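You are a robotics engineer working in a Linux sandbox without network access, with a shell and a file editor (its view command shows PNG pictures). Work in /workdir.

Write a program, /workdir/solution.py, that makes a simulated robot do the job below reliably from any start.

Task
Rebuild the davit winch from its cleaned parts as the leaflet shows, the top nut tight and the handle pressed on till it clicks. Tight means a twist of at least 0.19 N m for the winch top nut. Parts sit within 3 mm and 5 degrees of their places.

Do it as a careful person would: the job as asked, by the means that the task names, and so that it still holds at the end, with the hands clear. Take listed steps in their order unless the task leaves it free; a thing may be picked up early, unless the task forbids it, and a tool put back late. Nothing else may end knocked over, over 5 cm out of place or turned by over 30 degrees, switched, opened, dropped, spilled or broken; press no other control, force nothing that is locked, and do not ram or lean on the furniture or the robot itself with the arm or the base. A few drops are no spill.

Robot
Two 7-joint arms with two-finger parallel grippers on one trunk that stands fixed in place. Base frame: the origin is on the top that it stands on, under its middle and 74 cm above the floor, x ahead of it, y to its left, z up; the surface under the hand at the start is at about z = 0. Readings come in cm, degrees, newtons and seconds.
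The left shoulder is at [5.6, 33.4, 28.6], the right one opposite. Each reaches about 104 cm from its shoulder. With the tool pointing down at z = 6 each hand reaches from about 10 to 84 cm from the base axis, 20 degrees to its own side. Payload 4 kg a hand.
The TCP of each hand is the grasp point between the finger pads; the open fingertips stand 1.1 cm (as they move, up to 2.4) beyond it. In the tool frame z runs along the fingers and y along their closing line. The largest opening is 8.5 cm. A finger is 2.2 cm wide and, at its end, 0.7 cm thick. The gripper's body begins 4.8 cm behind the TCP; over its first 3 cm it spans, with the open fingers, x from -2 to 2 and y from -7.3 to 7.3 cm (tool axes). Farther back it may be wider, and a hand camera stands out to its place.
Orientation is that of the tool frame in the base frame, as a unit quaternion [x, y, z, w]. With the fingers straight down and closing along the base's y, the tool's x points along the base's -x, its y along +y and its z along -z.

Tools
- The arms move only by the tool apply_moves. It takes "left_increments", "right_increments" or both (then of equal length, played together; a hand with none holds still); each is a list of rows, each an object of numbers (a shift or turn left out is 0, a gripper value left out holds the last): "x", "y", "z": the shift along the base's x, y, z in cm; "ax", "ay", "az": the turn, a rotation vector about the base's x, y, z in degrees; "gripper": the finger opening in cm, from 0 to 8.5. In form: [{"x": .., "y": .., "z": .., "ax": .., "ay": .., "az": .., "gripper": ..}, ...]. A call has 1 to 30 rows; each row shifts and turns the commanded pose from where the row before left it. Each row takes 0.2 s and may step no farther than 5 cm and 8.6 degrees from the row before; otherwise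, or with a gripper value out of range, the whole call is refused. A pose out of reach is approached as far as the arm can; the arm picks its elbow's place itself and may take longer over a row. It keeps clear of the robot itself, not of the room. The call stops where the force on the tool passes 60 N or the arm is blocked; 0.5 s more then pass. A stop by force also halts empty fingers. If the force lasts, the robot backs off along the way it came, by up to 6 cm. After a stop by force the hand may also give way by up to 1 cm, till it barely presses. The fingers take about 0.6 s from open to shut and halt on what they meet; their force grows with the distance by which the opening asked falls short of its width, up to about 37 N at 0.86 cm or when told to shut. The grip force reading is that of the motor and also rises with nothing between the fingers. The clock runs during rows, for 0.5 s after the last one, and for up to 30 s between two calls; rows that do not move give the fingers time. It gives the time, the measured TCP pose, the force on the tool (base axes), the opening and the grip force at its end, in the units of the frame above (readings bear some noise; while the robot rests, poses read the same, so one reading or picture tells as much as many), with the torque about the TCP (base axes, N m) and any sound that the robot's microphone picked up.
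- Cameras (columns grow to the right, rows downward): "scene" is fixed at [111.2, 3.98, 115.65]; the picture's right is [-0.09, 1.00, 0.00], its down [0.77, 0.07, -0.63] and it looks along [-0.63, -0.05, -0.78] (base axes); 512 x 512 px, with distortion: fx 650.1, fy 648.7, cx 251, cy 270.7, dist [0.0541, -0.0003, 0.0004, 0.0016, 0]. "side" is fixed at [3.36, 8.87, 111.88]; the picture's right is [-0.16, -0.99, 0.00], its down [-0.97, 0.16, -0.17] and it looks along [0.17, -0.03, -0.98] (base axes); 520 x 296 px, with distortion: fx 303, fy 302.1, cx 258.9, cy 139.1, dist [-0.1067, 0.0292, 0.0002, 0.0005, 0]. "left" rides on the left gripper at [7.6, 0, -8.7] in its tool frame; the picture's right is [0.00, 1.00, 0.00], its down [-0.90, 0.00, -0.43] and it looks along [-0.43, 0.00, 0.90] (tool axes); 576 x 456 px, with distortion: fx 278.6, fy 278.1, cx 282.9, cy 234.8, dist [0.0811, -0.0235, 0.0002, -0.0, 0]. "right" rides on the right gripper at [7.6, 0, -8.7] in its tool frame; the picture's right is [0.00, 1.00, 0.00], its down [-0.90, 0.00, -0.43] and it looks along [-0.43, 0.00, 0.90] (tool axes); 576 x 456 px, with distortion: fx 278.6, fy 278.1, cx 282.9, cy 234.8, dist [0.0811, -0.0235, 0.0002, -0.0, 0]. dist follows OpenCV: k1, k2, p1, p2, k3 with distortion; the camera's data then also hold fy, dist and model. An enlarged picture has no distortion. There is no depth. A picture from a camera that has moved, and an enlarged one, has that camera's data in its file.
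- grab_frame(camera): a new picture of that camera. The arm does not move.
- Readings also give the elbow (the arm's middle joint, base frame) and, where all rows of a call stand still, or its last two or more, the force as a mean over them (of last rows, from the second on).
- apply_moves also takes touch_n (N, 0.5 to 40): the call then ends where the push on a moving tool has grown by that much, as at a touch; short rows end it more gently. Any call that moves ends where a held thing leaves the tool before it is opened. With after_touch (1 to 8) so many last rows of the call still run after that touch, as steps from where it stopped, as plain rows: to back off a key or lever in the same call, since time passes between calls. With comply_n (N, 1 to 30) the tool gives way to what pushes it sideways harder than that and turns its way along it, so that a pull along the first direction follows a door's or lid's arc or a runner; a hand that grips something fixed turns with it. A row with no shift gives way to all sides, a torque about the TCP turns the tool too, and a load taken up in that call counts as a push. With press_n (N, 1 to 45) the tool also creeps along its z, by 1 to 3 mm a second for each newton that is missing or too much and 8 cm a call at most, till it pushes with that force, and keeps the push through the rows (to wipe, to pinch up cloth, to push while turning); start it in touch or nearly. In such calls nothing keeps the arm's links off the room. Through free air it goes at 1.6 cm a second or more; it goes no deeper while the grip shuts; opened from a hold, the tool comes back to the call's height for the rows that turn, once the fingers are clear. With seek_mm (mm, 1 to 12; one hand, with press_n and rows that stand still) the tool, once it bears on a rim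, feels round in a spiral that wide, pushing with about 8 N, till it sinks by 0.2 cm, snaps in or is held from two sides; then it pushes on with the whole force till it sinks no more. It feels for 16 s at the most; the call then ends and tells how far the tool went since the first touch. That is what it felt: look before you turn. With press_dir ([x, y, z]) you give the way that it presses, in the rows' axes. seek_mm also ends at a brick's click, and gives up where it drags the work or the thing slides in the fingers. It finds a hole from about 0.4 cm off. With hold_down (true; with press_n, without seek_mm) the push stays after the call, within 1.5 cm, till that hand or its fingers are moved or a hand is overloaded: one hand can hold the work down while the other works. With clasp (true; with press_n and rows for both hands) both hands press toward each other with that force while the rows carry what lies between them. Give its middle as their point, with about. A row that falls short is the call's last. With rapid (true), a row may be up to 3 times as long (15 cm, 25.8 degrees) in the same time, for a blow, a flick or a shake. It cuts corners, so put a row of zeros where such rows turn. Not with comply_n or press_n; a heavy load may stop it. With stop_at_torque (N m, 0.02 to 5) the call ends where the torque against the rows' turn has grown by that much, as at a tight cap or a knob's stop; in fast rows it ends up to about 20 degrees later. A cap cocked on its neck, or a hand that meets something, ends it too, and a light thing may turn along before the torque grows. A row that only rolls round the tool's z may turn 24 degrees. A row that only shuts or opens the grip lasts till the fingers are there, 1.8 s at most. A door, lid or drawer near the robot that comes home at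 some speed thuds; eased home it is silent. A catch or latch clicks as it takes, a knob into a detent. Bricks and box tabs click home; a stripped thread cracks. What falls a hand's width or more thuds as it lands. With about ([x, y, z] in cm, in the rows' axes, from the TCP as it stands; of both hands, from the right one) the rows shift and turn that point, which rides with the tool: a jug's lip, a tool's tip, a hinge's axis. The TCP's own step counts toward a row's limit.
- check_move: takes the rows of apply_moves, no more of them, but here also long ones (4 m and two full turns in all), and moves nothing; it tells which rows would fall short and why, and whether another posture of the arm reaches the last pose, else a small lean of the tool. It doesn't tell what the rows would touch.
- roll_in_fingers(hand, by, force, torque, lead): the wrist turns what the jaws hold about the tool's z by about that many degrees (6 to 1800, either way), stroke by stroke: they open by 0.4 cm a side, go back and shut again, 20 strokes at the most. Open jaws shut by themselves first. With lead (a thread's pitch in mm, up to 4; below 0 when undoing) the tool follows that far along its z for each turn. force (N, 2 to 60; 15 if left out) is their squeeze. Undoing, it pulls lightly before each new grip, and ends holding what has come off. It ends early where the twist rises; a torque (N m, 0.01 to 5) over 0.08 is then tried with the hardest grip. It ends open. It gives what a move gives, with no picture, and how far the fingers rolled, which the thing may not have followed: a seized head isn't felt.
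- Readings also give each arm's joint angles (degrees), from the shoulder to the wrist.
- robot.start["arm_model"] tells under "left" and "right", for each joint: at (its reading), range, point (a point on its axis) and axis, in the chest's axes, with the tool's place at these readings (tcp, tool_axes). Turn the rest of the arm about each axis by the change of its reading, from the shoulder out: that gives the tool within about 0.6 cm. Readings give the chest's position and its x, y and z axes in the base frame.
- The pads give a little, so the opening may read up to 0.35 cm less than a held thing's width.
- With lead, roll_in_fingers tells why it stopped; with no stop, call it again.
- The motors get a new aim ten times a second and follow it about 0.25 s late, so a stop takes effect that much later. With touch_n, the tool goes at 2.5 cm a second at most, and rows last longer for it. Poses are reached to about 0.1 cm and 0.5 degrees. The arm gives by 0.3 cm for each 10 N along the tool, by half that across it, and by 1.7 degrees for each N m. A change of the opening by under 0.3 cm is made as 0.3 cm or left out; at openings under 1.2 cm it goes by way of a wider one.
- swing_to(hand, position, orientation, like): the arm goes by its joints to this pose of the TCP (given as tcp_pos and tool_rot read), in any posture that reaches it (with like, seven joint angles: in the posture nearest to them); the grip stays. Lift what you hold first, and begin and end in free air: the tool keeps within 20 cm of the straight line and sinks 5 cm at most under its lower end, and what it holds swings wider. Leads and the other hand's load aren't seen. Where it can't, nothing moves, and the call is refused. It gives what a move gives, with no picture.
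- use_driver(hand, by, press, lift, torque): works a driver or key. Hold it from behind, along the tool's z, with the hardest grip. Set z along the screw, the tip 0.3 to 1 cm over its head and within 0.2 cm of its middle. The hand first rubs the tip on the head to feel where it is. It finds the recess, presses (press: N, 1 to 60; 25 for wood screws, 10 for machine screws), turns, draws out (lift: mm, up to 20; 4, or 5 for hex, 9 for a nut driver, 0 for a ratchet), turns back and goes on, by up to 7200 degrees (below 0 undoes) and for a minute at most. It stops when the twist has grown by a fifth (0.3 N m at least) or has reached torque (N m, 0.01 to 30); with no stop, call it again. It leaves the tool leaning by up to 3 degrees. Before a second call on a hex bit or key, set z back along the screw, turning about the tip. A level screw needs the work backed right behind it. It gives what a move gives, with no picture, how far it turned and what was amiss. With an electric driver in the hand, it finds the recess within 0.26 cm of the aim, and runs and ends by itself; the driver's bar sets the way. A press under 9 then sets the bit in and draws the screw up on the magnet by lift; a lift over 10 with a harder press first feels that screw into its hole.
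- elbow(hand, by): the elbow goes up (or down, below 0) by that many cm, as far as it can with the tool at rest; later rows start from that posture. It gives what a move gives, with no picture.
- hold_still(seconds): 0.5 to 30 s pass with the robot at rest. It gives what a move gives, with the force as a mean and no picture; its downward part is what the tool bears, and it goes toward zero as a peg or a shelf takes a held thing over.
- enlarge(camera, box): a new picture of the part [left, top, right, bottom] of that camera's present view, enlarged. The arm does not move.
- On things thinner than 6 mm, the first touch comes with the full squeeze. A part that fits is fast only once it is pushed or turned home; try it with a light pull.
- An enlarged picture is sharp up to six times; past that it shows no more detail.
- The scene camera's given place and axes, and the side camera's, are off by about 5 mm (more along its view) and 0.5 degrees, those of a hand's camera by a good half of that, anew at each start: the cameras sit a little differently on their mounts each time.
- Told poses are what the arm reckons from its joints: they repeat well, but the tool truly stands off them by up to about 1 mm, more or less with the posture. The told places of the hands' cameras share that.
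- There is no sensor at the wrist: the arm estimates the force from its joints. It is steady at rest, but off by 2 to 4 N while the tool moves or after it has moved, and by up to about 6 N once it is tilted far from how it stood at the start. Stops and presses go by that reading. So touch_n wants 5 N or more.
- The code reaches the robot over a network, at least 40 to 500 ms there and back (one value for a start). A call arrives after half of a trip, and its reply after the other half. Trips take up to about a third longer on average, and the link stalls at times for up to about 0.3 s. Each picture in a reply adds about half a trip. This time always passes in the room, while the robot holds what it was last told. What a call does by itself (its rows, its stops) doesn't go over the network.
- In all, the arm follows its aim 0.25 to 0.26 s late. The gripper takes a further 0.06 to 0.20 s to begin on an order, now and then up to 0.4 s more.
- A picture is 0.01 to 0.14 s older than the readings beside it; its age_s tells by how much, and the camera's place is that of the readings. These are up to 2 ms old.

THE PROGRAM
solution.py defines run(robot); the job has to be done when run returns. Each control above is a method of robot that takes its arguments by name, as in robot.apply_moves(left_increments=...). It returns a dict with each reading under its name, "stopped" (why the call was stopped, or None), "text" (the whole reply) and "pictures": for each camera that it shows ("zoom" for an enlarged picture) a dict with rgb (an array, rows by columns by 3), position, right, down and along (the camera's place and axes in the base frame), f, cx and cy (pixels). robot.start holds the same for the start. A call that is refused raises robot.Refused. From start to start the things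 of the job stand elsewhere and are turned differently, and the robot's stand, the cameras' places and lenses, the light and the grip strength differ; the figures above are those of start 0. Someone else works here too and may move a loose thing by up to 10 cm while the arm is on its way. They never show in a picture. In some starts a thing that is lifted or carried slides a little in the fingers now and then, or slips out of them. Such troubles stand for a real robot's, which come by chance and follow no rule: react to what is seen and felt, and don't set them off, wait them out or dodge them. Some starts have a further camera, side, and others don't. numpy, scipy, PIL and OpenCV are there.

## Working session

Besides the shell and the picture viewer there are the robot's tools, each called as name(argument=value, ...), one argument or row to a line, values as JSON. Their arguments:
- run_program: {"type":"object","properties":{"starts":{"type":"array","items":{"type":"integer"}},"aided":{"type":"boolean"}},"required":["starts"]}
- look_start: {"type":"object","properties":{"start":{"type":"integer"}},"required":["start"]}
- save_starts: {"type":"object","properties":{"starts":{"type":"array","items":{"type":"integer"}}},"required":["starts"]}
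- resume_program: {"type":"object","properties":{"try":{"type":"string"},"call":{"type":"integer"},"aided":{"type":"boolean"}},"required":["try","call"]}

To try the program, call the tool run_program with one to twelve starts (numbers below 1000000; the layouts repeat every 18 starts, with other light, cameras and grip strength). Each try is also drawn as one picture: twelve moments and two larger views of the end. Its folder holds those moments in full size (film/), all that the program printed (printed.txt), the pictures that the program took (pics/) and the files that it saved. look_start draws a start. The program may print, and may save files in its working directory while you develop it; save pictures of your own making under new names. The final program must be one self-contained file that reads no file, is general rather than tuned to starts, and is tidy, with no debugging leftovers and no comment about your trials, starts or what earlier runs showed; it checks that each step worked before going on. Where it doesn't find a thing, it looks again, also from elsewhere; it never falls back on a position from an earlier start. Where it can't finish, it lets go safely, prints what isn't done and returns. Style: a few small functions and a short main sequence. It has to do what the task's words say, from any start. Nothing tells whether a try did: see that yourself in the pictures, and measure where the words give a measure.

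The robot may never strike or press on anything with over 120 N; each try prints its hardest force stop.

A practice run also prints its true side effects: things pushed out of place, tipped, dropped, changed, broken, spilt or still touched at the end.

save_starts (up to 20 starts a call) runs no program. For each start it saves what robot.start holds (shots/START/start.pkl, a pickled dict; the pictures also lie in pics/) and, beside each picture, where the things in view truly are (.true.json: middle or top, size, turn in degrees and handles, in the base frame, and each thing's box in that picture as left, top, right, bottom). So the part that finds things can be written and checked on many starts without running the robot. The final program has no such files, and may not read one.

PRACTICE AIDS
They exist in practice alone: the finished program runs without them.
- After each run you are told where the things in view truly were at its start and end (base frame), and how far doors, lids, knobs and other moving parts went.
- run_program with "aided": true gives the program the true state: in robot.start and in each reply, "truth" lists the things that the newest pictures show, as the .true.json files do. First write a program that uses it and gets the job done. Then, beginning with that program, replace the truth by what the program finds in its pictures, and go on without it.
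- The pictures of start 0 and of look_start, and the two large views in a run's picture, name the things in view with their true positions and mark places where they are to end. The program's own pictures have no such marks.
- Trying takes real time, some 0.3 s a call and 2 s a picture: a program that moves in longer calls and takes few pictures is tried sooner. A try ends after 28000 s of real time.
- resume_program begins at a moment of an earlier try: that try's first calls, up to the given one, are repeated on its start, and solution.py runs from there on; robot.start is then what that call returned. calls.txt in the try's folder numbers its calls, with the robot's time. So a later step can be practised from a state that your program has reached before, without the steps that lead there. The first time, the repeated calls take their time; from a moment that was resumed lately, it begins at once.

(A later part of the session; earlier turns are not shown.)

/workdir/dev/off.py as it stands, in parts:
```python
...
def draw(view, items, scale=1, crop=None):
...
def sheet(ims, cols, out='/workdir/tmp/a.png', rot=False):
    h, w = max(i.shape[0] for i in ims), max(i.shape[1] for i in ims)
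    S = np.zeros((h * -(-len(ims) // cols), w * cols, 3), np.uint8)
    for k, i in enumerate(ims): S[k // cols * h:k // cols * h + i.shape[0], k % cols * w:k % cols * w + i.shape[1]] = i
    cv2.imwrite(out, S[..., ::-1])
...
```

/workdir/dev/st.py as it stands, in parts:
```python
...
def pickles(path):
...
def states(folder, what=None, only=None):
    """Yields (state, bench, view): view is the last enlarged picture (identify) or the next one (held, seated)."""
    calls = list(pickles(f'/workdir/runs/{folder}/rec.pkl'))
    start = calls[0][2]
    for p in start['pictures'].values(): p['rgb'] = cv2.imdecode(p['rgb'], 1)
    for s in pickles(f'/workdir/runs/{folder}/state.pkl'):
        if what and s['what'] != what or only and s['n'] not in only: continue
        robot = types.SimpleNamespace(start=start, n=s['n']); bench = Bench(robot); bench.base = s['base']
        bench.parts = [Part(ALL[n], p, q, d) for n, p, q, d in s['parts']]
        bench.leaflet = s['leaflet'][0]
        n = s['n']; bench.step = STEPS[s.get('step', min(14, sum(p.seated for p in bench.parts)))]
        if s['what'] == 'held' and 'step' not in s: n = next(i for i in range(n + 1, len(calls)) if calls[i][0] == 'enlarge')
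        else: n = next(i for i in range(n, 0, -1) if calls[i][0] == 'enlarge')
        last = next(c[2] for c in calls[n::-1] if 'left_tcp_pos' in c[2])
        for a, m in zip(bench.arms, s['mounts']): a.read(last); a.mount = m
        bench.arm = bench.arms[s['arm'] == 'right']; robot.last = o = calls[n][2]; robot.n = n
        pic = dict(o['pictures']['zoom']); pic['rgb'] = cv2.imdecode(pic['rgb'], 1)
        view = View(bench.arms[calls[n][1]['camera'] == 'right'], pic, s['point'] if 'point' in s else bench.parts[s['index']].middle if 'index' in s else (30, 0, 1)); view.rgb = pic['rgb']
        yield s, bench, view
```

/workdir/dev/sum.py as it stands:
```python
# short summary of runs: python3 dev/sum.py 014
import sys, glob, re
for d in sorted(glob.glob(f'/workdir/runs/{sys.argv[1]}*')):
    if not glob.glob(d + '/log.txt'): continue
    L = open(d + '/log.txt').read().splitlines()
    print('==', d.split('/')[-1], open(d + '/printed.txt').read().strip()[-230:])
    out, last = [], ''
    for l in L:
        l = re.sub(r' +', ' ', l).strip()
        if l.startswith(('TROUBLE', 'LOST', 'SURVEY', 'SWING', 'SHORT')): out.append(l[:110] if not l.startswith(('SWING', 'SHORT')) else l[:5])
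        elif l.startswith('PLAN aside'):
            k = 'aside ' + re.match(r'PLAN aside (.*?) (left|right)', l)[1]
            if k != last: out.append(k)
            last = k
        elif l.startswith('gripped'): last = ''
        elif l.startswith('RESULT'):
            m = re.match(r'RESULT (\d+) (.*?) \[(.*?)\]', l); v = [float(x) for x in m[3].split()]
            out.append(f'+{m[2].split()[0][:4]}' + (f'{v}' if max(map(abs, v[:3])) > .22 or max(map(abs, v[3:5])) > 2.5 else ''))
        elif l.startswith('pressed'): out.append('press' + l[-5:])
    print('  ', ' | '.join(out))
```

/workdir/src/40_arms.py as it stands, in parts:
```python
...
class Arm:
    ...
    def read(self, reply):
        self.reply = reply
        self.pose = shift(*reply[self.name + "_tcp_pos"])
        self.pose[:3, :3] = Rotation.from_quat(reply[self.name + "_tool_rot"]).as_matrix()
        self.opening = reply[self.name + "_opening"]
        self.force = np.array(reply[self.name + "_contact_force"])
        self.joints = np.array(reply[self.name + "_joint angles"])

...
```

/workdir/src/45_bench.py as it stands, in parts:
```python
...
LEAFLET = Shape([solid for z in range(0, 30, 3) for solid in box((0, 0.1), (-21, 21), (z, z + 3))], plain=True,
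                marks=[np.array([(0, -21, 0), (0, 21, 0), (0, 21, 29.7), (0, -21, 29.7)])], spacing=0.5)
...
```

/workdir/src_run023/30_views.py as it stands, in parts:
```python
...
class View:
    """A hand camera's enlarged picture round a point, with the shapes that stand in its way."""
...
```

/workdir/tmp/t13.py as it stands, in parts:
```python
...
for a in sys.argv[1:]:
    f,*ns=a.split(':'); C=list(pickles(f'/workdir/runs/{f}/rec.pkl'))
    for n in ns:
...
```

```bash
cd /workdir; ls runs/028_start63; grep -v "^    play" runs/028_start63/log.txt | cut -c1-215 | sed -n '/SURVEY/,$p' | head -90
```

```text
calls.txt
film
film.png
log.txt
pics
printed.txt
rec.pkl
rec.pkl1
solution.py
state.pkl
SURVEY 22 lacks [] call 95
PLAN aside drum right 3.02 [ 43.1  -12.62   6.39] tilt 0 w 5.79 yaw 152 152 [ 37.63 -11.57  11.93] call 95 t 202.60
  found 99 drum 0.62 [ 43.07 -12.59   6.39] lean 0 yaw 176 None | drum:0.62 drum:0.61 ev 24.26
  gripped 5.75 5.79
PLAN aside drum right 1.47 [ 37.71 -11.54   6.39] tilt 0 w 5.79 yaw 157 157 [ 41.64 -11.57  11.92] call 111 t 285.80
  found 115 drum 0.57 [ 37.68 -11.58   6.39] lean 0 yaw 180 None | drum:0.57 drum:0.57 ev 21.13
  gripped 5.75 5.79
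PLAN aside drum right 1.45 [ 41.85 -11.61   6.36] tilt 0 w 5.79 yaw 161 161 [ 37.64 -11.58  11.92] call 126 t 364.20
  found 130 drum 0.58 [ 41.78 -11.56   6.38] lean 0 yaw -2 None | drum:0.58 drum:0.57 ev 21.78
  gripped 5.75 5.79
PLAN aside drum right 1.61 [ 37.78 -11.55   6.38] tilt 0 w 5.79 yaw 152 152 [ 41.64 -11.57  11.92] call 144 t 445.00
  found 148 drum 0.60 [ 37.64 -11.53   6.4 ] lean 0 yaw 176 None | drum:0.60 drum:0.59 ev 22.69
  gripped 5.71 5.79
TROUBLE the drum is not in the fingers call 157
PLAN aside small gear right 7.36 [16.33 31.81  0.7 ] tilt 26 w 2.66 yaw 175 145 [28.08 28.08  4.4 ] call 159 t 521.80
  found 163 small gear 0.72 [16.31 31.78  0.7 ] lean 0 yaw -174 None | small g:0.72 small g:0.72 small gL:0.16 ev 8.64
  gripped 2.44 2.65
TROUBLE the small gear is not in the fingers call 171
PLAN aside pawl right 5.45 [33.7  21.23  1.9 ] tilt 0 w 2.44 yaw -120 -90 [27.63 26.37  4.17] call 173 t 600.60
  found 177 pawl 0.82 [33.7  21.18  1.9 ] lean 0 yaw -19 None | pawl:0.82 pawl:0.82 pawl:0.38 ev 6.78
  gripped 2.44 2.44
PLAN aside pawl right 4.66 [27.61 26.44  1.86] tilt 0 w 2.44 yaw -90 -90 [33.63 28.38  4.17] call 190 t 686.20
  found 194 pawl 0.83 [27.66 26.44  1.91] lean 0 yaw 11 None | pawl:0.83 pawl:0.82 pawl:0.38 ev 6.91
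  gripped 2.44 2.44
PLAN aside carrier right 4.99 [44.11 22.91  2.12] tilt 12 w 3.52 yaw -59 -59 [ 42.12 -12.36   4.71] call 206 t 767.20
  found 210 carrier 0.77 [44.12 22.87  2.1 ] lean 0 yaw 12 None | carrier:0.77 carrier:0.77 carrier:0.53 ev 55.23
  gripped 3.49 3.52
PLAN aside carrier right 4.10 [ 41.69 -11.48   4.46] tilt 12 w 3.51 yaw -52 -52 [ 38.21 -12.3    4.69] call 225 t 851.80
  reject 229 carrier 0.10 [40.91 -9.3   2.13] lean 0 yaw -73 None | carrier:0.10 carrier:0.08 carrier:0.05 ev -8.56
TROUBLE the carrier is not where it should be call 229
PLAN aside handle left 3.81 [ 25.55 -16.09   4.9 ] tilt 0 w 1.67 yaw 90 120 [ 36.12 -14.42   4.06] call 230 t 185.60
  found 236 handle 0.62 [ 25.55 -16.15   4.88] lean 0 yaw -90 None | handle:0.62 handle:0.58 handleL:0.33 ev 18.50
  gripped 1.60 1.67
SHORT left 0 [ 35.63 -14.54   7.08] [ 63.9  45.9  11.4  78.3 -10.7  56.6  40.1] [58.07 47.42 -0.   79.82  0.   52.76 31.88] t: 975.0
left_tcp_pos: [35.73, -14.94, 9.5]
left_tool_rot: [-0.706, 0.708, 0.0, -0.007]
left_contact_force: [-4.3, 5.6, 39.4]
left_torque: [0.52, 0.46, -0.01]
left_opening: 1.55
left_grasp_force: 50.6
SHORT left 1 [ 35.63 -14.54   7.08] [56.3 45.7 -2.4 78.2  1.5 56.2 31.2] [58.07 47.42 -0.   79.82  0.   52.76 31.88] t: 980.4
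left_tcp_pos: [35.7, -14.58, 9.52]
left_tool_rot: [-0.706, 0.708, 0.002, -0.003]
left_contact_force: [-4.5, 11.4, 41.7]
left_torque: [0.52, 0.79, -0.14]
left_opening: 1.55
left_grasp_force: 5
SHORT left 2 [ 35.63 -14.54   7.08] [56.8 45.7 -1.6 78.3  0.9 56.2 31.8] [58.07 47.42 -0.   79.82  0.   52.76 31.88] t: 985.0
left_tcp_pos: [35.72, -14.51, 9.5]
left_tool_rot: [-0.706, 0.708, 0.002, -0.003]
left_contact_force: [-6.5, 12.7, 43.9]
left_torque: [0.8, 0.51, -0.04]
left_opening: 1.55
left_grasp_force: 50
TROUBLE the arm does not get there call 259
SHORT left 0 [ 25.56 -17.13   7.07] [66.5 43.6 -3.2 83.3  2.4 53.6 20.1] [68.76 45.09 -0.   85.05  0.14 49.9  21.16] t: 992.7
left_tcp_pos: [25.6, -17.17, 9.34]
left_tool_rot: [-0.705, 0.709, 0.004, -0.001]
left_contact_force: [-3.9, 10.9, 40.9]
left_torque: [0.86, 0.28, -0.19]
left_opening: 1.55
left_grasp_force: 5
SHORT left 1 [ 25.56 -17.13   7.07] [66.7 43.1 -2.9 84.4  2.2 52.4 19.8] [68.76 45.09 -0.   85.05  0.14 49.9  21.16] t: 997.3
left_tcp_pos: [25.57, -17.02, 9.31]
left_tool_rot: [0.708, -0.706, 0.001, 0.002]
left_contact_force: [-3.2, 15.7, 42.4]
left_torque: [0.25, 0.44, -0.11]
left_opening: 1.55
left_grasp_force: 5
SHORT left 2 [ 25.56 -17.13   7.07] [67.3 43.1 -1.9 84.4  1.5 52.4 20.8] [68.76 45.09 -0.   85.05  0.14 49.9  21.16] t: 1002.0
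left_tcp_pos: [25.62, -17.08, 9.3]
left_tool_rot: [-0.705, 0.71, -0.002, -0.002]
left_contact_force: [-2.6, 13.4, 41.0]
left_torque: [0.29, 0.33, 0.0]
left_opening: 1.55
left_grasp_force: 50
SHORT left 3 [ 25.56 -17.13   7.07] [67.1 43.6 -2.3 83.4  2.  53.6 19.8] [68.76 45.09 -0.   85.05  0.14 49.9  21.16] t: 1006.8
left_tcp_pos: [25.58, -17.13, 9.29]
left_tool_rot: [0.708, -0.706, -0.004, -0.001]
left_contact_force: [-2.8, 14.0, 39.5]
left_torque: [0.44, 0.31, -0.04]
left_opening: 1.55
left_grasp_force
PLAN aside pawl left 5.28 [33.68 28.37  2.02] tilt 12 w 2.44 yaw 112 -128 [39.53 22.36  4.34] call 276 t 1010.80
  found 280 pawl 0.77 [33.65 28.22  2.02] lean 0 yaw 11 None | pawl:0.77 pawl:0.77 pawl:0.35 ev 6.08
  gripped 2.44 2.43
PLAN aside pawl left 4.34 [39.66 22.46  1.98] tilt 12 w 2.44 yaw -131 -131 [31.46 24.28  4.34] call 294 t 1098.10
  found 298 pawl 0.78 [39.62 22.4   1.9 ] lean 0 yaw 130 None | pawl:0.78 pawl:0.77 pawl:0.34 ev 6.24
  gripped 2.44 2.44
PLAN aside pawl left 4.29 [31.7  24.41  1.9 ] tilt 12 w 2.43 yaw -134 -134 [39.44 24.27  4.34] call 309 t 1176.70
```

View /workdir/runs/028_start63/film.png

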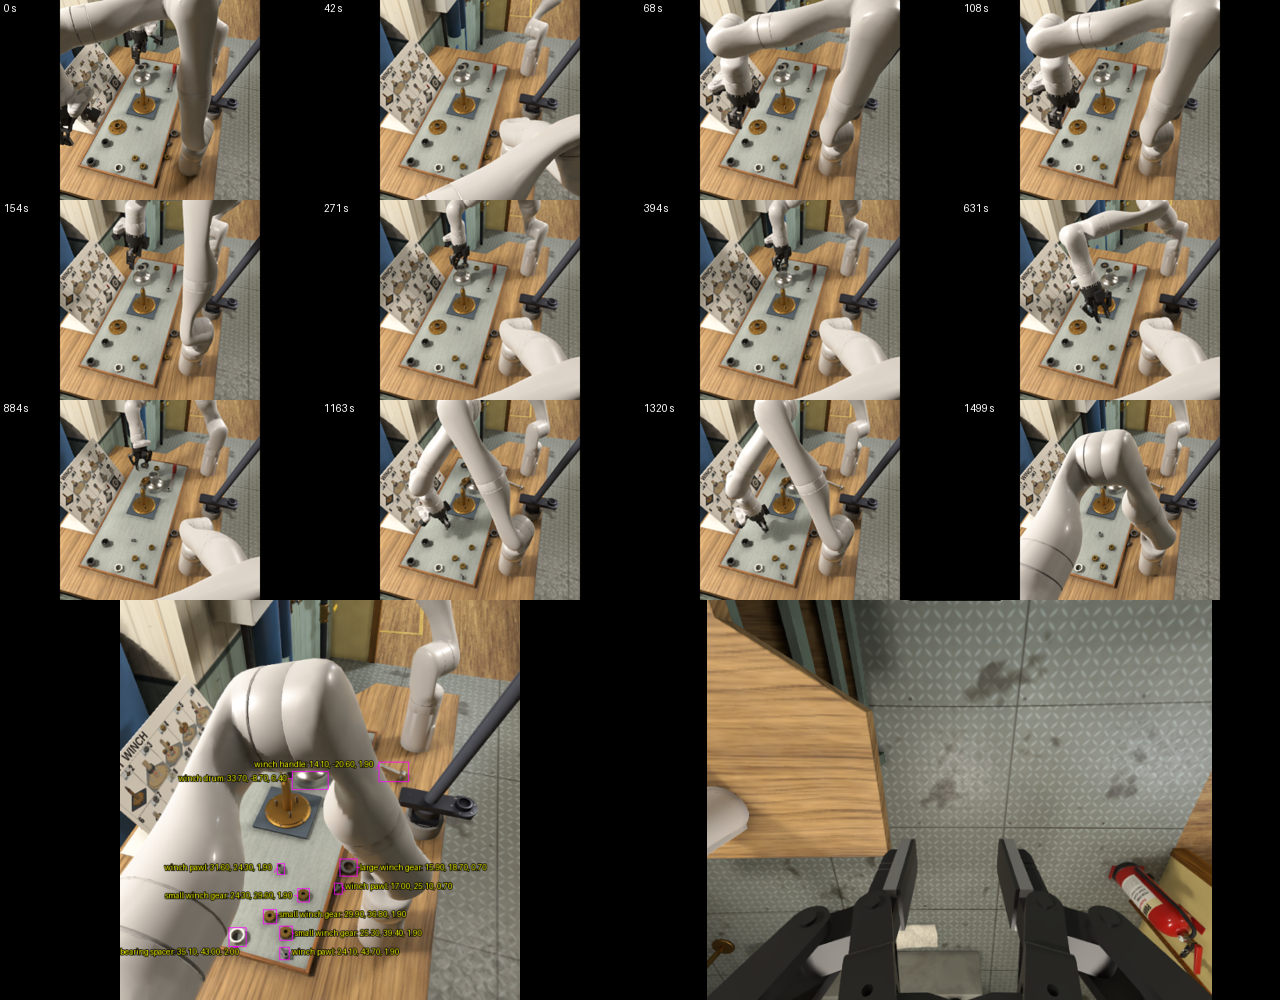

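```bash
cd /workdir && grep "^  found" runs/028_start63/log.txt | head -26 | cut -c1-150; grep -n "stopped in" -B3 runs/028_start63/log.txt | grep -v "as much as was asked" | grep "stopped in" -B3 | cut -c1-330; grep -h SURVEY runs/028*/log.txt runs/02[23]*/log.txt; python3 dev/sum.py 028 | cut -c1-200 | grep -v "^left_\|^right_" | head -70
```

```text
  found 40 carrier 0.75 [44.11 22.91  2.12] lean 0 yaw 12 None | carrier:0.75 carrier:0.50 ev 54.26
  found 42 spacer 0.79 [35.1  43.01  1.99] lean 0 yaw -1 None | spacer:0.79 large g:0.27 spacerL:0.37 top nut:0.15 small g:0.10 pawl:0.18 bearing:0.21
  found 43 bearing 0.79 [47.59 43.82  2.49] lean 0 yaw 5 None | bearing:0.79 spacer:0.31 pawlL:0.30 large g:0.18 top nut:0.13 small g:0.17 pawl:0.19 e
  found 44 bearing 0.66 [45.59 33.43  2.5 ] lean 0 yaw 0 None | bearing:0.66 spacer:0.29 pawlL:0.32 large g:0.18 top nut:0.12 small g:0.13 pawl:0.18 e
  found 46 small gear 0.64 [29.91 36.81  1.9 ] lean 0 yaw 180 None | small g:0.64 spacerL:0.28 pawlL:0.29 large g:0.09 top nut:0.09 spacer:0.12 bearin
  found 48 pawl 0.69 [33.7  21.23  1.9 ] lean 0 yaw -19 None | pawl:0.69 pawl:0.30 pawlL:0.35 large g:0.05 top nut:0.05 spacer:0.08 small g:0.08 beari
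  found 49 spacer 0.64 [54.04 28.2   1.8 ] lean 102 yaw 87 None | spacerL:0.34 pawlL:0.42 bearingL:0.29 large g:0.09 top nut:0.10 spacer:0.09 small g:
  found 58 large gear 0.63 [15.95 18.72  0.7 ] lean 0 yaw 11 None | large g:0.63 spacer:0.24 pawlL:0.27 top nut:0.10 bearing:0.10 small g:0.17 pawl:0.
  found 59 small gear 0.66 [16.33 31.81  0.7 ] lean 0 yaw 6 None | small g:0.66 pawlL:0.26 spacerL:0.31 spacer:0.09 large g:0.11 top nut:0.12 bearing:
  found 60 small gear 0.71 [25.3  39.43  1.9 ] lean 0 yaw -173 None | small g:0.71 spacerL:0.26 pawlL:0.26 large g:0.08 top nut:0.09 spacer:0.11 beari
  found 61 pawl 0.46 [17.11 44.84  0.68] lean 109 yaw -61 None | pawlL:0.20 pawlL:0.18 spacerL:0.14 large g:0.04 spacer:0.05 top nut:0.07 bearing:0.06
  found 62 pawl 0.76 [24.09 43.74  1.9 ] lean 0 yaw -37 None | pawl:0.76 spacerL:0.41 pawlL:0.50 large g:0.06 spacer:0.09 top nut:0.10 small g:0.13 be
  found 63 pawl 0.83 [17.07 25.09  0.7 ] lean 0 yaw 68 None | pawl:0.83 pawl:0.41 pawlL:0.25 large g:0.06 top nut:0.10 spacer:0.09 bearing:0.08 small 
  found 69 spacer 0.41 [55.02 25.14  1.7 ] lean 93 yaw 7 None | pawlL:0.41 spacerL:0.37 pawlL:0.31 large g:0.11 top nut:0.10 spacer:0.10 bearing:0.12 
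  found 76 handle 0.41 [30.59  7.7   2.72] lean 94 yaw 132 None | handleL:0.32 handleL:0.27 handleL:0.23 handle:0.18 ev 9.41
  found 78 spacer 0.43 [ 24.17 -11.42   3.07] lean 100 yaw -87 None | spacer:0.29 pawlL:0.38 spacerL:0.28 large g:0.17 top nut:0.09 small g:0.10 beari
  found 79 pawl 0.40 [16.53 15.24  0.72] lean 109 yaw -58 None | pawlL:0.15 pawlL:0.17 spacerL:0.15 large g:0.08 spacer:0.07 top nut:0.07 bearing:0.07
  found 80 pawl 0.47 [16.56 21.79  0.79] lean 109 yaw -96 None | pawl:0.40 pawl:0.19 pawlL:0.16 large g:0.07 top nut:0.06 spacer:0.10 small g:0.05 bea
  found 87 drum 0.60 [ 43.1  -12.62   6.39] lean 0 yaw 178 None | drum:0.60 ev 24.65
  found 89 top plate 0.89 [ 45.59 -25.63   2.29] lean 0 yaw -180 None | top pla:0.89 ev 22.00
  found 90 top nut 0.72 [ 37.6  -25.63   1.8 ] lean 0 yaw 7 None | top nut:0.72 pawlL:0.22 pawlL:0.21 large g:0.10 spacer:0.11 bearing:0.12 small g:0.
  found 95 handle 0.64 [ 25.55 -16.09   4.9 ] lean 0 yaw -90 None | handle:0.64 handle:0.63 handleL:0.32 ev 27.95
  found 99 drum 0.62 [ 43.07 -12.59   6.39] lean 0 yaw 176 None | drum:0.62 drum:0.61 ev 24.26
  found 115 drum 0.57 [ 37.68 -11.58   6.39] lean 0 yaw 180 None | drum:0.57 drum:0.57 ev 21.13
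  found 130 drum 0.58 [ 41.78 -11.56   6.38] lean 0 yaw -2 None | drum:0.58 drum:0.57 ev 21.78
  found 148 drum 0.60 [ 37.64 -11.53   6.4 ] lean 0 yaw 176 None | drum:0.60 drum:0.59 ev 22.69
124-    play right 1 {} 516.10 [ 37.59 -11.51  11.83] [ 2.4  0.7 -0.1] 5.71 None 
125-  gripped 5.71 5.79
126-    play right 3 {'touch_n': 25} 517.80 [ 37.62 -11.56  14.13] [ 0.4 -0.9 -2.9] 5.71 None 
127:    play right 4 {} 519.10 [ 37.71 -11.53  25.75] [2.9 0.7 1.3] 0.00 stopped in row 4 (right hand): the held thing left the tool; the commanded pose is now the measured one 
--
139-  gripped 2.44 2.65
140-    play right 3 {'touch_n': 25} 594.60 [16.89 31.69  5.44] [1.5 0.7 1.7] 2.44 None 
141-    play right 4 {} 596.10 [16.91 31.62 22.11] [ 2.6 -1.4  2.9] 2.44 None 
142:    play right 9 {} 598.20 [27.97 28.22 21.14] [2.2 0.8 3.6] 0.00 stopped in row 6 (right hand): the held thing left the tool; the commanded pose is now the measured one thud
--
243-left_opening: 1.55
244-left_grasp_force: 50
245-    play left 5 {} 986.70 [ 35.59 -14.52  25.56] [ 2.7 -1.  -2.3] 1.55 None 
246:    play left 6 {} 989.90 [ 35.71 -14.55   9.45] [ 1.9 -1.5 -1.7] 1.55 stopped in row 6 (left hand): the force on the tool passed its limit at 166 N (the readings are from after the stop); the commanded pose is now the measured one 
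SURVEY 17 lacks [] call 93
SURVEY 22 lacks [] call 95
SURVEY 17 lacks ['large gear'] call 93
SURVEY 16 lacks [] call 92
SURVEY 17 lacks [] call 91
SURVEY 15 lacks ['pawl'] call 94
SURVEY 17 lacks [] call 97
SURVEY 14 lacks ['small gear'] call 95
SURVEY 15 lacks [] call 97
SURVEY 16 lacks [] call 92
SURVEY 15 lacks [] call 95
SURVEY 16 lacks [] call 94
SURVEY 16 lacks [] call 92
SURVEY 15 lacks ['handle'] call 88
SURVEY 16 lacks [] call 87
SURVEY 17 lacks ['small gear'] call 101
SURVEY 15 lacks ['pawl'] call 97
SURVEY 16 lacks [] call 92
== 028_start61 The winch is rebuilt: the top nut is tight and the handle has clicked.
   SURVEY 17 lacks [] call 93 | aside large gear | +larg | TROUBLE the small gear is not in the fingers call 150 | +smal | +smal | aside small gear | +smal | +carr | +pawl | +pawl | aside pawl | aside
== 028_start63 Stopped: the large gear could not be fitted. Not fitted: large gear, small gear, small gear, small gear, carrier, pawl, pawl, pawl, bearing, spacer, bearing, drum, top plate, top nut, h
   SURVEY 22 lacks [] call 95 | aside drum | aside drum | aside drum | aside drum | TROUBLE the drum is not in the fingers call 157 | aside small gear | TROUBLE the small gear is not in the fingers ca
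== 028_start64 The winch is rebuilt: the top nut is tight and the handle has clicked.
   SURVEY 17 lacks ['large gear'] call 93 | +larg | TROUBLE the small gear is not in the fingers call 161 | +smal | +smal | aside small gear | +smal | +carr | +pawl | aside pawl | +pawl | aside pawl |
== 028_start65 The winch is rebuilt: the top nut is tight and the handle has clicked.
   SURVEY 16 lacks [] call 92 | +larg | +smal | aside small gear | +smal | aside small gear | +smal | +carr | +pawl | +pawl | aside pawl | +pawl | +bear | +spac | TROUBLE the bearing is not in the fin
== 028_start67 The winch is rebuilt: the top nut is tight and the handle has clicked.
   SURVEY 17 lacks [] call 91 | +larg | +smal | +smal | +smal | +carr | +pawl | +pawl | aside pawl | +pawl | +bear | +spac | +bear | TROUBLE the drum is not in the fingers call 397 | +drum | +top | TR
== 028_start80 The winch is rebuilt: the top nut is tight and the handle has clicked.
   SURVEY 15 lacks ['pawl'] call 94 | +larg | +smal | +smal | +smal | LOST the carrier is not in the fingers call 214 [36.32 2.59 21.11] | TROUBLE the carrier is not where it should be call 220 | +car
```

```bash
cd /workdir && cat tmp/w5.py; OMP_NUM_THREADS=1 python3 tmp/w5.py 028_start63:49 028_start63:61 028_start63:69 028_start63:76 028_start63:78 028_start63:80 2>&1 | cut -c1-120
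```

```text
# identify again, drawing the result (left raw, right overlay): run:call ...
exec(open('/workdir/dev/st.py').read())
ims=[]
for a in sys.argv[1:]:
    f,*only=a.split(':')
    for s,b,v in states(f,'identify',[int(x) for x in only]):
        p=identify(b,v,[ALL[k] for k in s['kinds']],b.parts[s['known']] if s['known'] is not None else None)
        c=v.project(p.middle if p else v.point); h=int(2.6/v.pixel(v.point)); k=330/(2*h)
        for items in [], [(p.kind.shape,p.pose)] if p else []:
            im=draw(v,items,k); x,y=(c*k).astype(int); im=np.pad(im,((165,165),(165,165),(0,0)))[y:y+330,x:x+330].copy()
            cv2.putText(im,f"{f[4:]} {s['n']}",(3,14),0,.5,(255,255,0),1); ims.append(im)
sheet(ims,4)
  found 49 spacer 0.64 [54.04 28.2   1.8 ] lean 102 yaw 87 None | spacerL:0.34 pawlL:0.42 bearingL:0.29 large g:0.09 top
  found 61 pawl 0.46 [17.11 44.84  0.68] lean 109 yaw -61 None | pawlL:0.20 pawlL:0.18 spacerL:0.14 large g:0.04 spacer:
  found 69 spacer 0.41 [55.02 25.14  1.7 ] lean 93 yaw 7 None | pawlL:0.41 spacerL:0.37 pawlL:0.31 large g:0.11 top nut:
  found 76 handle 0.41 [30.59  7.7   2.72] lean 94 yaw 132 None | handleL:0.32 handleL:0.27 handleL:0.23 handle:0.18 ev 
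  found 78 spacer 0.43 [ 24.17 -11.42   3.07] lean 100 yaw -87 None | spacer:0.29 pawlL:0.38 spacerL:0.28 large g:0.17 t
  found 80 pawl 0.47 [16.56 21.79  0.79] lean 109 yaw -96 None | pawl:0.40 pawl:0.19 pawlL:0.16 large g:0.07 top nut:0.0
```

View /workdir/tmp/a.png

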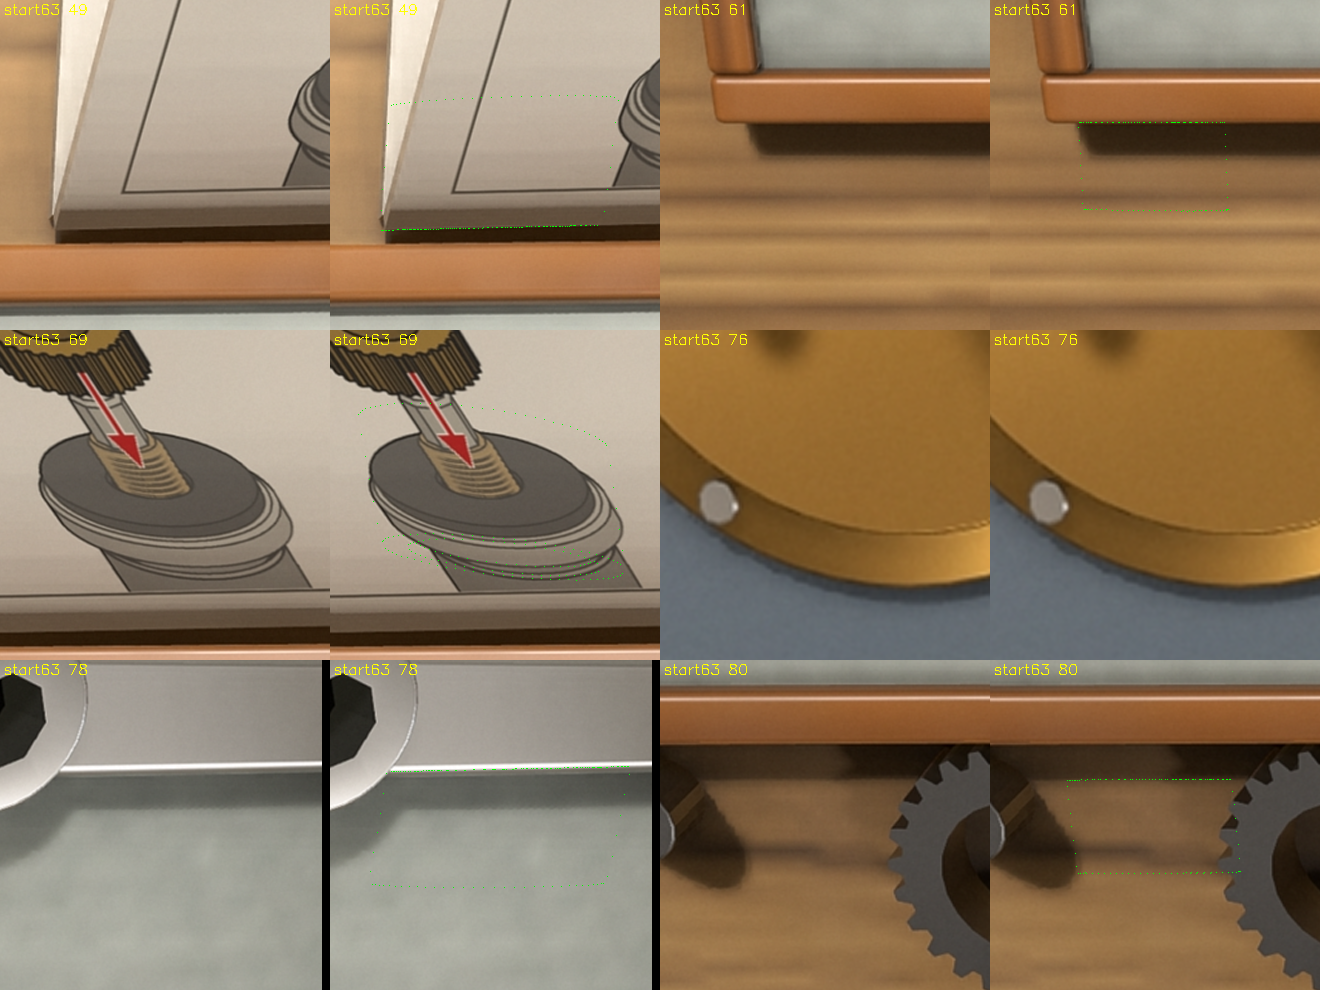

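```bash
cd /workdir && for f in runs/01[679]_* runs/02*_*; do s=${f##*start}; echo "$((s%18)) $s $(grep -h ^leaflet $f/log.txt) $(grep -h '^calib left' $f/log.txt | sed 's/.*\] \[/[/' | cut -c1-14)"; done | sort -n | grep leaflet
```

```text
0 36 leaflet [54.2   0.07  0.01] [0.38 0.41 0.41 0.41 0.43 0.46 0.47 0.51] [35.54 -8.46  
0 54 leaflet [54.11  0.24  0.04] [0.44 0.44 0.45 0.45 0.47 0.48 0.58 0.59] [35.59 -8.54  
1 37 leaflet [54.02 -0.15  0.  ] [0.47 0.48 0.49 0.54 0.54 0.55 0.56 0.56] [35.43  6.51  
1 55 leaflet [54.09 -0.31  0.03] [0.45 0.45 0.45 0.45 0.47 0.47 0.6  0.6 ] [35.69  6.42  
2 38 leaflet [53.95 -9.83 -0.02] [0.44 0.44 0.44 0.44 0.54 0.54 0.54 0.55] [35.57 -8.71  
2 56 leaflet [ 54.02 -10.79  -0.01] [0.39 0.39 0.39 0.39 0.49 0.49 0.49 0.5 ] [35.55 -8.59  
3 39 leaflet [54.29  3.18 -0.01] [0.49 0.49 0.49 0.49 0.56 0.56 0.57 0.57] [35.52  1.45  
3 57 leaflet [53.83  2.06  0.  ] [0.54 0.54 0.54 0.54 0.54 0.56 0.57 0.57] [35.58  1.49  
4 40 leaflet [54.1 -3.8 -0. ] [0.36 0.36 0.38 0.39 0.4  0.4  0.4  0.4 ] [35.49  1.3   
4 58 leaflet [54.07 -9.14 -0.01] [0.41 0.41 0.41 0.42 0.42 0.44 0.45 0.52] [35.5   1.42  
5 41 leaflet [ 49.11 -12.3    0.01] [0.55 0.55 0.56 0.57 0.58 0.63 0.67 0.72] [30.46 -8.53  
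5 59 leaflet [ 49.09 -13.03  -0.  ] [0.51 0.51 0.51 0.58 0.58 0.67 0.69 0.71] [30.63 -8.63  
6 60 leaflet [53.93 -2.44 -0.  ] [0.56 0.56 0.57 0.58 0.59 0.63 0.63 0.63] [35.63  1.43  
7 43 leaflet [54.33 -3.85 -0.  ] [0.45 0.45 0.45 0.45 0.46 0.49 0.55 0.56] [35.53  1.36  
7 61 leaflet [54.33 -3.97 -0.01] [0.42 0.42 0.43 0.43 0.43 0.43 0.45 0.52] [35.57  1.34  
8 26 leaflet [54.2   0.35 -0.04] [0.43 0.44 0.44 0.44 0.5  0.5  0.52 0.53] [35.58  1.47  
8 62 leaflet [54.08  0.72 -0.02] [0.47 0.48 0.49 0.5  0.55 0.55 0.55 0.55] [35.58  1.41  
8 8 leaflet [54.09 -0.55 -0.01] [0.47 0.48 0.48 0.49 0.55 0.55 0.56 0.56] [35.49  1.37  
8 8 leaflet [54.1  -0.55 -0.02] [0.47 0.48 0.49 0.49 0.55 0.55 0.56 0.56] [35.49  1.37  
8 80 leaflet [54.16  0.35 -0.03] [0.45 0.45 0.45 0.45 0.51 0.52 0.54 0.54] [35.61  1.35  
9 45 leaflet [53.93  8.47  0.04] [0.51 0.52 0.55 0.56 0.56 0.63 0.64 0.67] [35.64  6.45  
9 63 leaflet [53.93 -0.33  0.  ] [0.47 0.47 0.49 0.49 0.49 0.5  0.55 0.56] [35.62  6.42  
10 46 leaflet [54.11  4.64 -0.  ] [0.47 0.49 0.49 0.49 0.5  0.5  0.55 0.55] [35.59  6.49  
10 46 leaflet [54.2   5.71 -0.01] [0.46 0.46 0.49 0.49 0.51 0.51 0.54 0.54] [35.59  6.49  
10 64 leaflet [54.1   5.18  0.01] [0.45 0.45 0.46 0.46 0.47 0.47 0.48 0.49] [35.6   6.39  
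11 47 leaflet [53.54 -4.96  0.05] [0.56 0.56 0.58 0.58 0.59 0.59 0.64 0.73] [34.97 -5.02  
11 65 leaflet [53.46 -4.91  0.03] [0.56 0.6  0.6  0.61 0.61 0.61 0.63 0.72] [34.92 -4.92  
12 48 leaflet [53.97  1.17 -0.  ] [0.49 0.5  0.5  0.51 0.51 0.51 0.55 0.55] [35.49  1.37  
12 66 leaflet [ 54.22 -13.53   0.  ] [0.43 0.43 0.43 0.49 0.49 0.49 0.51 0.57] [35.59  1.38  
13 49 leaflet [49.07 -4.22  0.03] [0.57 0.58 0.58 0.58 0.64 0.64 0.79 0.79] [30.57 -3.62  
13 67 leaflet [49.07 -4.82 -0.06] [0.58 0.58 0.59 0.65 0.66 0.79 0.79 0.85] [30.62 -3.59  
14 50 leaflet [55.8   2.52  0.  ] [0.27 0.27 0.27 0.27 0.27 0.28 0.28 0.3 ] [37.06 -0.09  
15 51 leaflet [54.06 13.17  0.  ] [0.45 0.45 0.45 0.47 0.49 0.51 0.51 0.51] [35.6   1.37  
16 52 leaflet [53.89 -0.33 -0.03] [0.42 0.42 0.44 0.45 0.49 0.51 0.53 0.53] [35.6   1.39  
17 53 leaflet [54.13 -7.6  -0.03] [0.57 0.57 0.57 0.57 0.58 0.62 0.62 0.7 ] [35.63  1.42  
```

```bash
cd /workdir && cat dev/off.py; cat > tmp/y2.py <<'E'
exec(open('/workdir/dev/st.py').read())
ims=[]
for f in sys.argv[1:]:
    s,b,v=next(states(f,'identify'))
    calls=[]
    for c in pickles(f'/workdir/runs/{f}/rec.pkl'):
        calls.append(c)
        if c[0]=='enlarge': break
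    last=next(c[2] for c in calls[::-1] if 'left_tcp_pos' in c[2])
    for a in b.arms: a.read(last)
    pic=dict(calls[-1][2]['pictures']['zoom']); pic['rgb']=cv2.imdecode(pic['rgb'],1)
    v=View(b.arms[1],pic,(42,0,1.2)); v.rgb=pic['rgb']
    im=draw(v,[(LEAFLET,b.leaflet)],1.1)[:330]; cv2.putText(im,f,(3,14),0,.5,(255,255,0),1); ims.append(im)
sheet(ims,2)
E
OMP_NUM_THREADS=1 python3 tmp/y2.py $(ls runs | grep ^028)
```

```text
# offline harness: load the sources and a recording
import glob, pickle, sys, time, types
exec(''.join(open(f).read() for f in sorted(glob.glob('/workdir/src/*.py'))))
def stream(path):
    out = []
    with open(path, 'rb') as f:
        while True:
            try: name, kw, o = pickle.load(f)
            except EOFError: return out
            for p in o.get('pictures', {}).values(): p['rgb'] = cv2.imdecode(p['rgb'], 1)
            out.append((name, kw, o))
def load(folder):
    log = stream(glob.glob(f'/workdir/runs/{folder}*/rec.pkl')[0])
    robot = types.SimpleNamespace(start=log[0][2])
    arms = {n: Arm(robot, n) for n in ('left', 'right')}
    views = []
    for i, (name, kw, o) in enumerate(log):
        if 'left_tcp_pos' in o:
            for a in arms.values(): a.read(o)
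        if name == 'enlarge' and 'pictures' in o and kw['camera'] in arms:
            v = View(arms[kw['camera']], o['pictures']['zoom']); v.rgb = o['pictures']['zoom']['rgb']; v.truth = o.get('truth', []); v.n = i
            views.append(v)
    return log, arms, views
def draw(view, items, scale=1, crop=None):
    im = cv2.resize(view.rgb, None, fx=scale, fy=scale, interpolation=cv2.INTER_CUBIC)
    for shape, pose, *label in items:
        p = visible_edges(view, shape, pose)[0]
        if not len(p): continue
        px = (view.project(apply(pose, p)) + .5) * scale - .5
        for u, v in px: cv2.circle(im, (int(round(u)), int(round(v))), 0, (0, 255, 0), -1)
        if label: cv2.putText(im, label[0], (int(px[:, 0].min()), int(px[:, 1].min()) - 2), 0, .4, (255, 255, 0), 1)
    return im
def sheet(ims, cols, out='/workdir/tmp/a.png', rot=False):
    h, w = max(i.shape[0] for i in ims), max(i.shape[1] for i in ims)
    S = np.zeros((h * -(-len(ims) // cols), w * cols, 3), np.uint8)
    for k, i in enumerate(ims): S[k // cols * h:k // cols * h + i.shape[0], k % cols * w:k % cols * w + i.shape[1]] = i
    cv2.imwrite(out, S[..., ::-1])
np.set_printoptions(precision=3, suppress=True, linewidth=170)
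```

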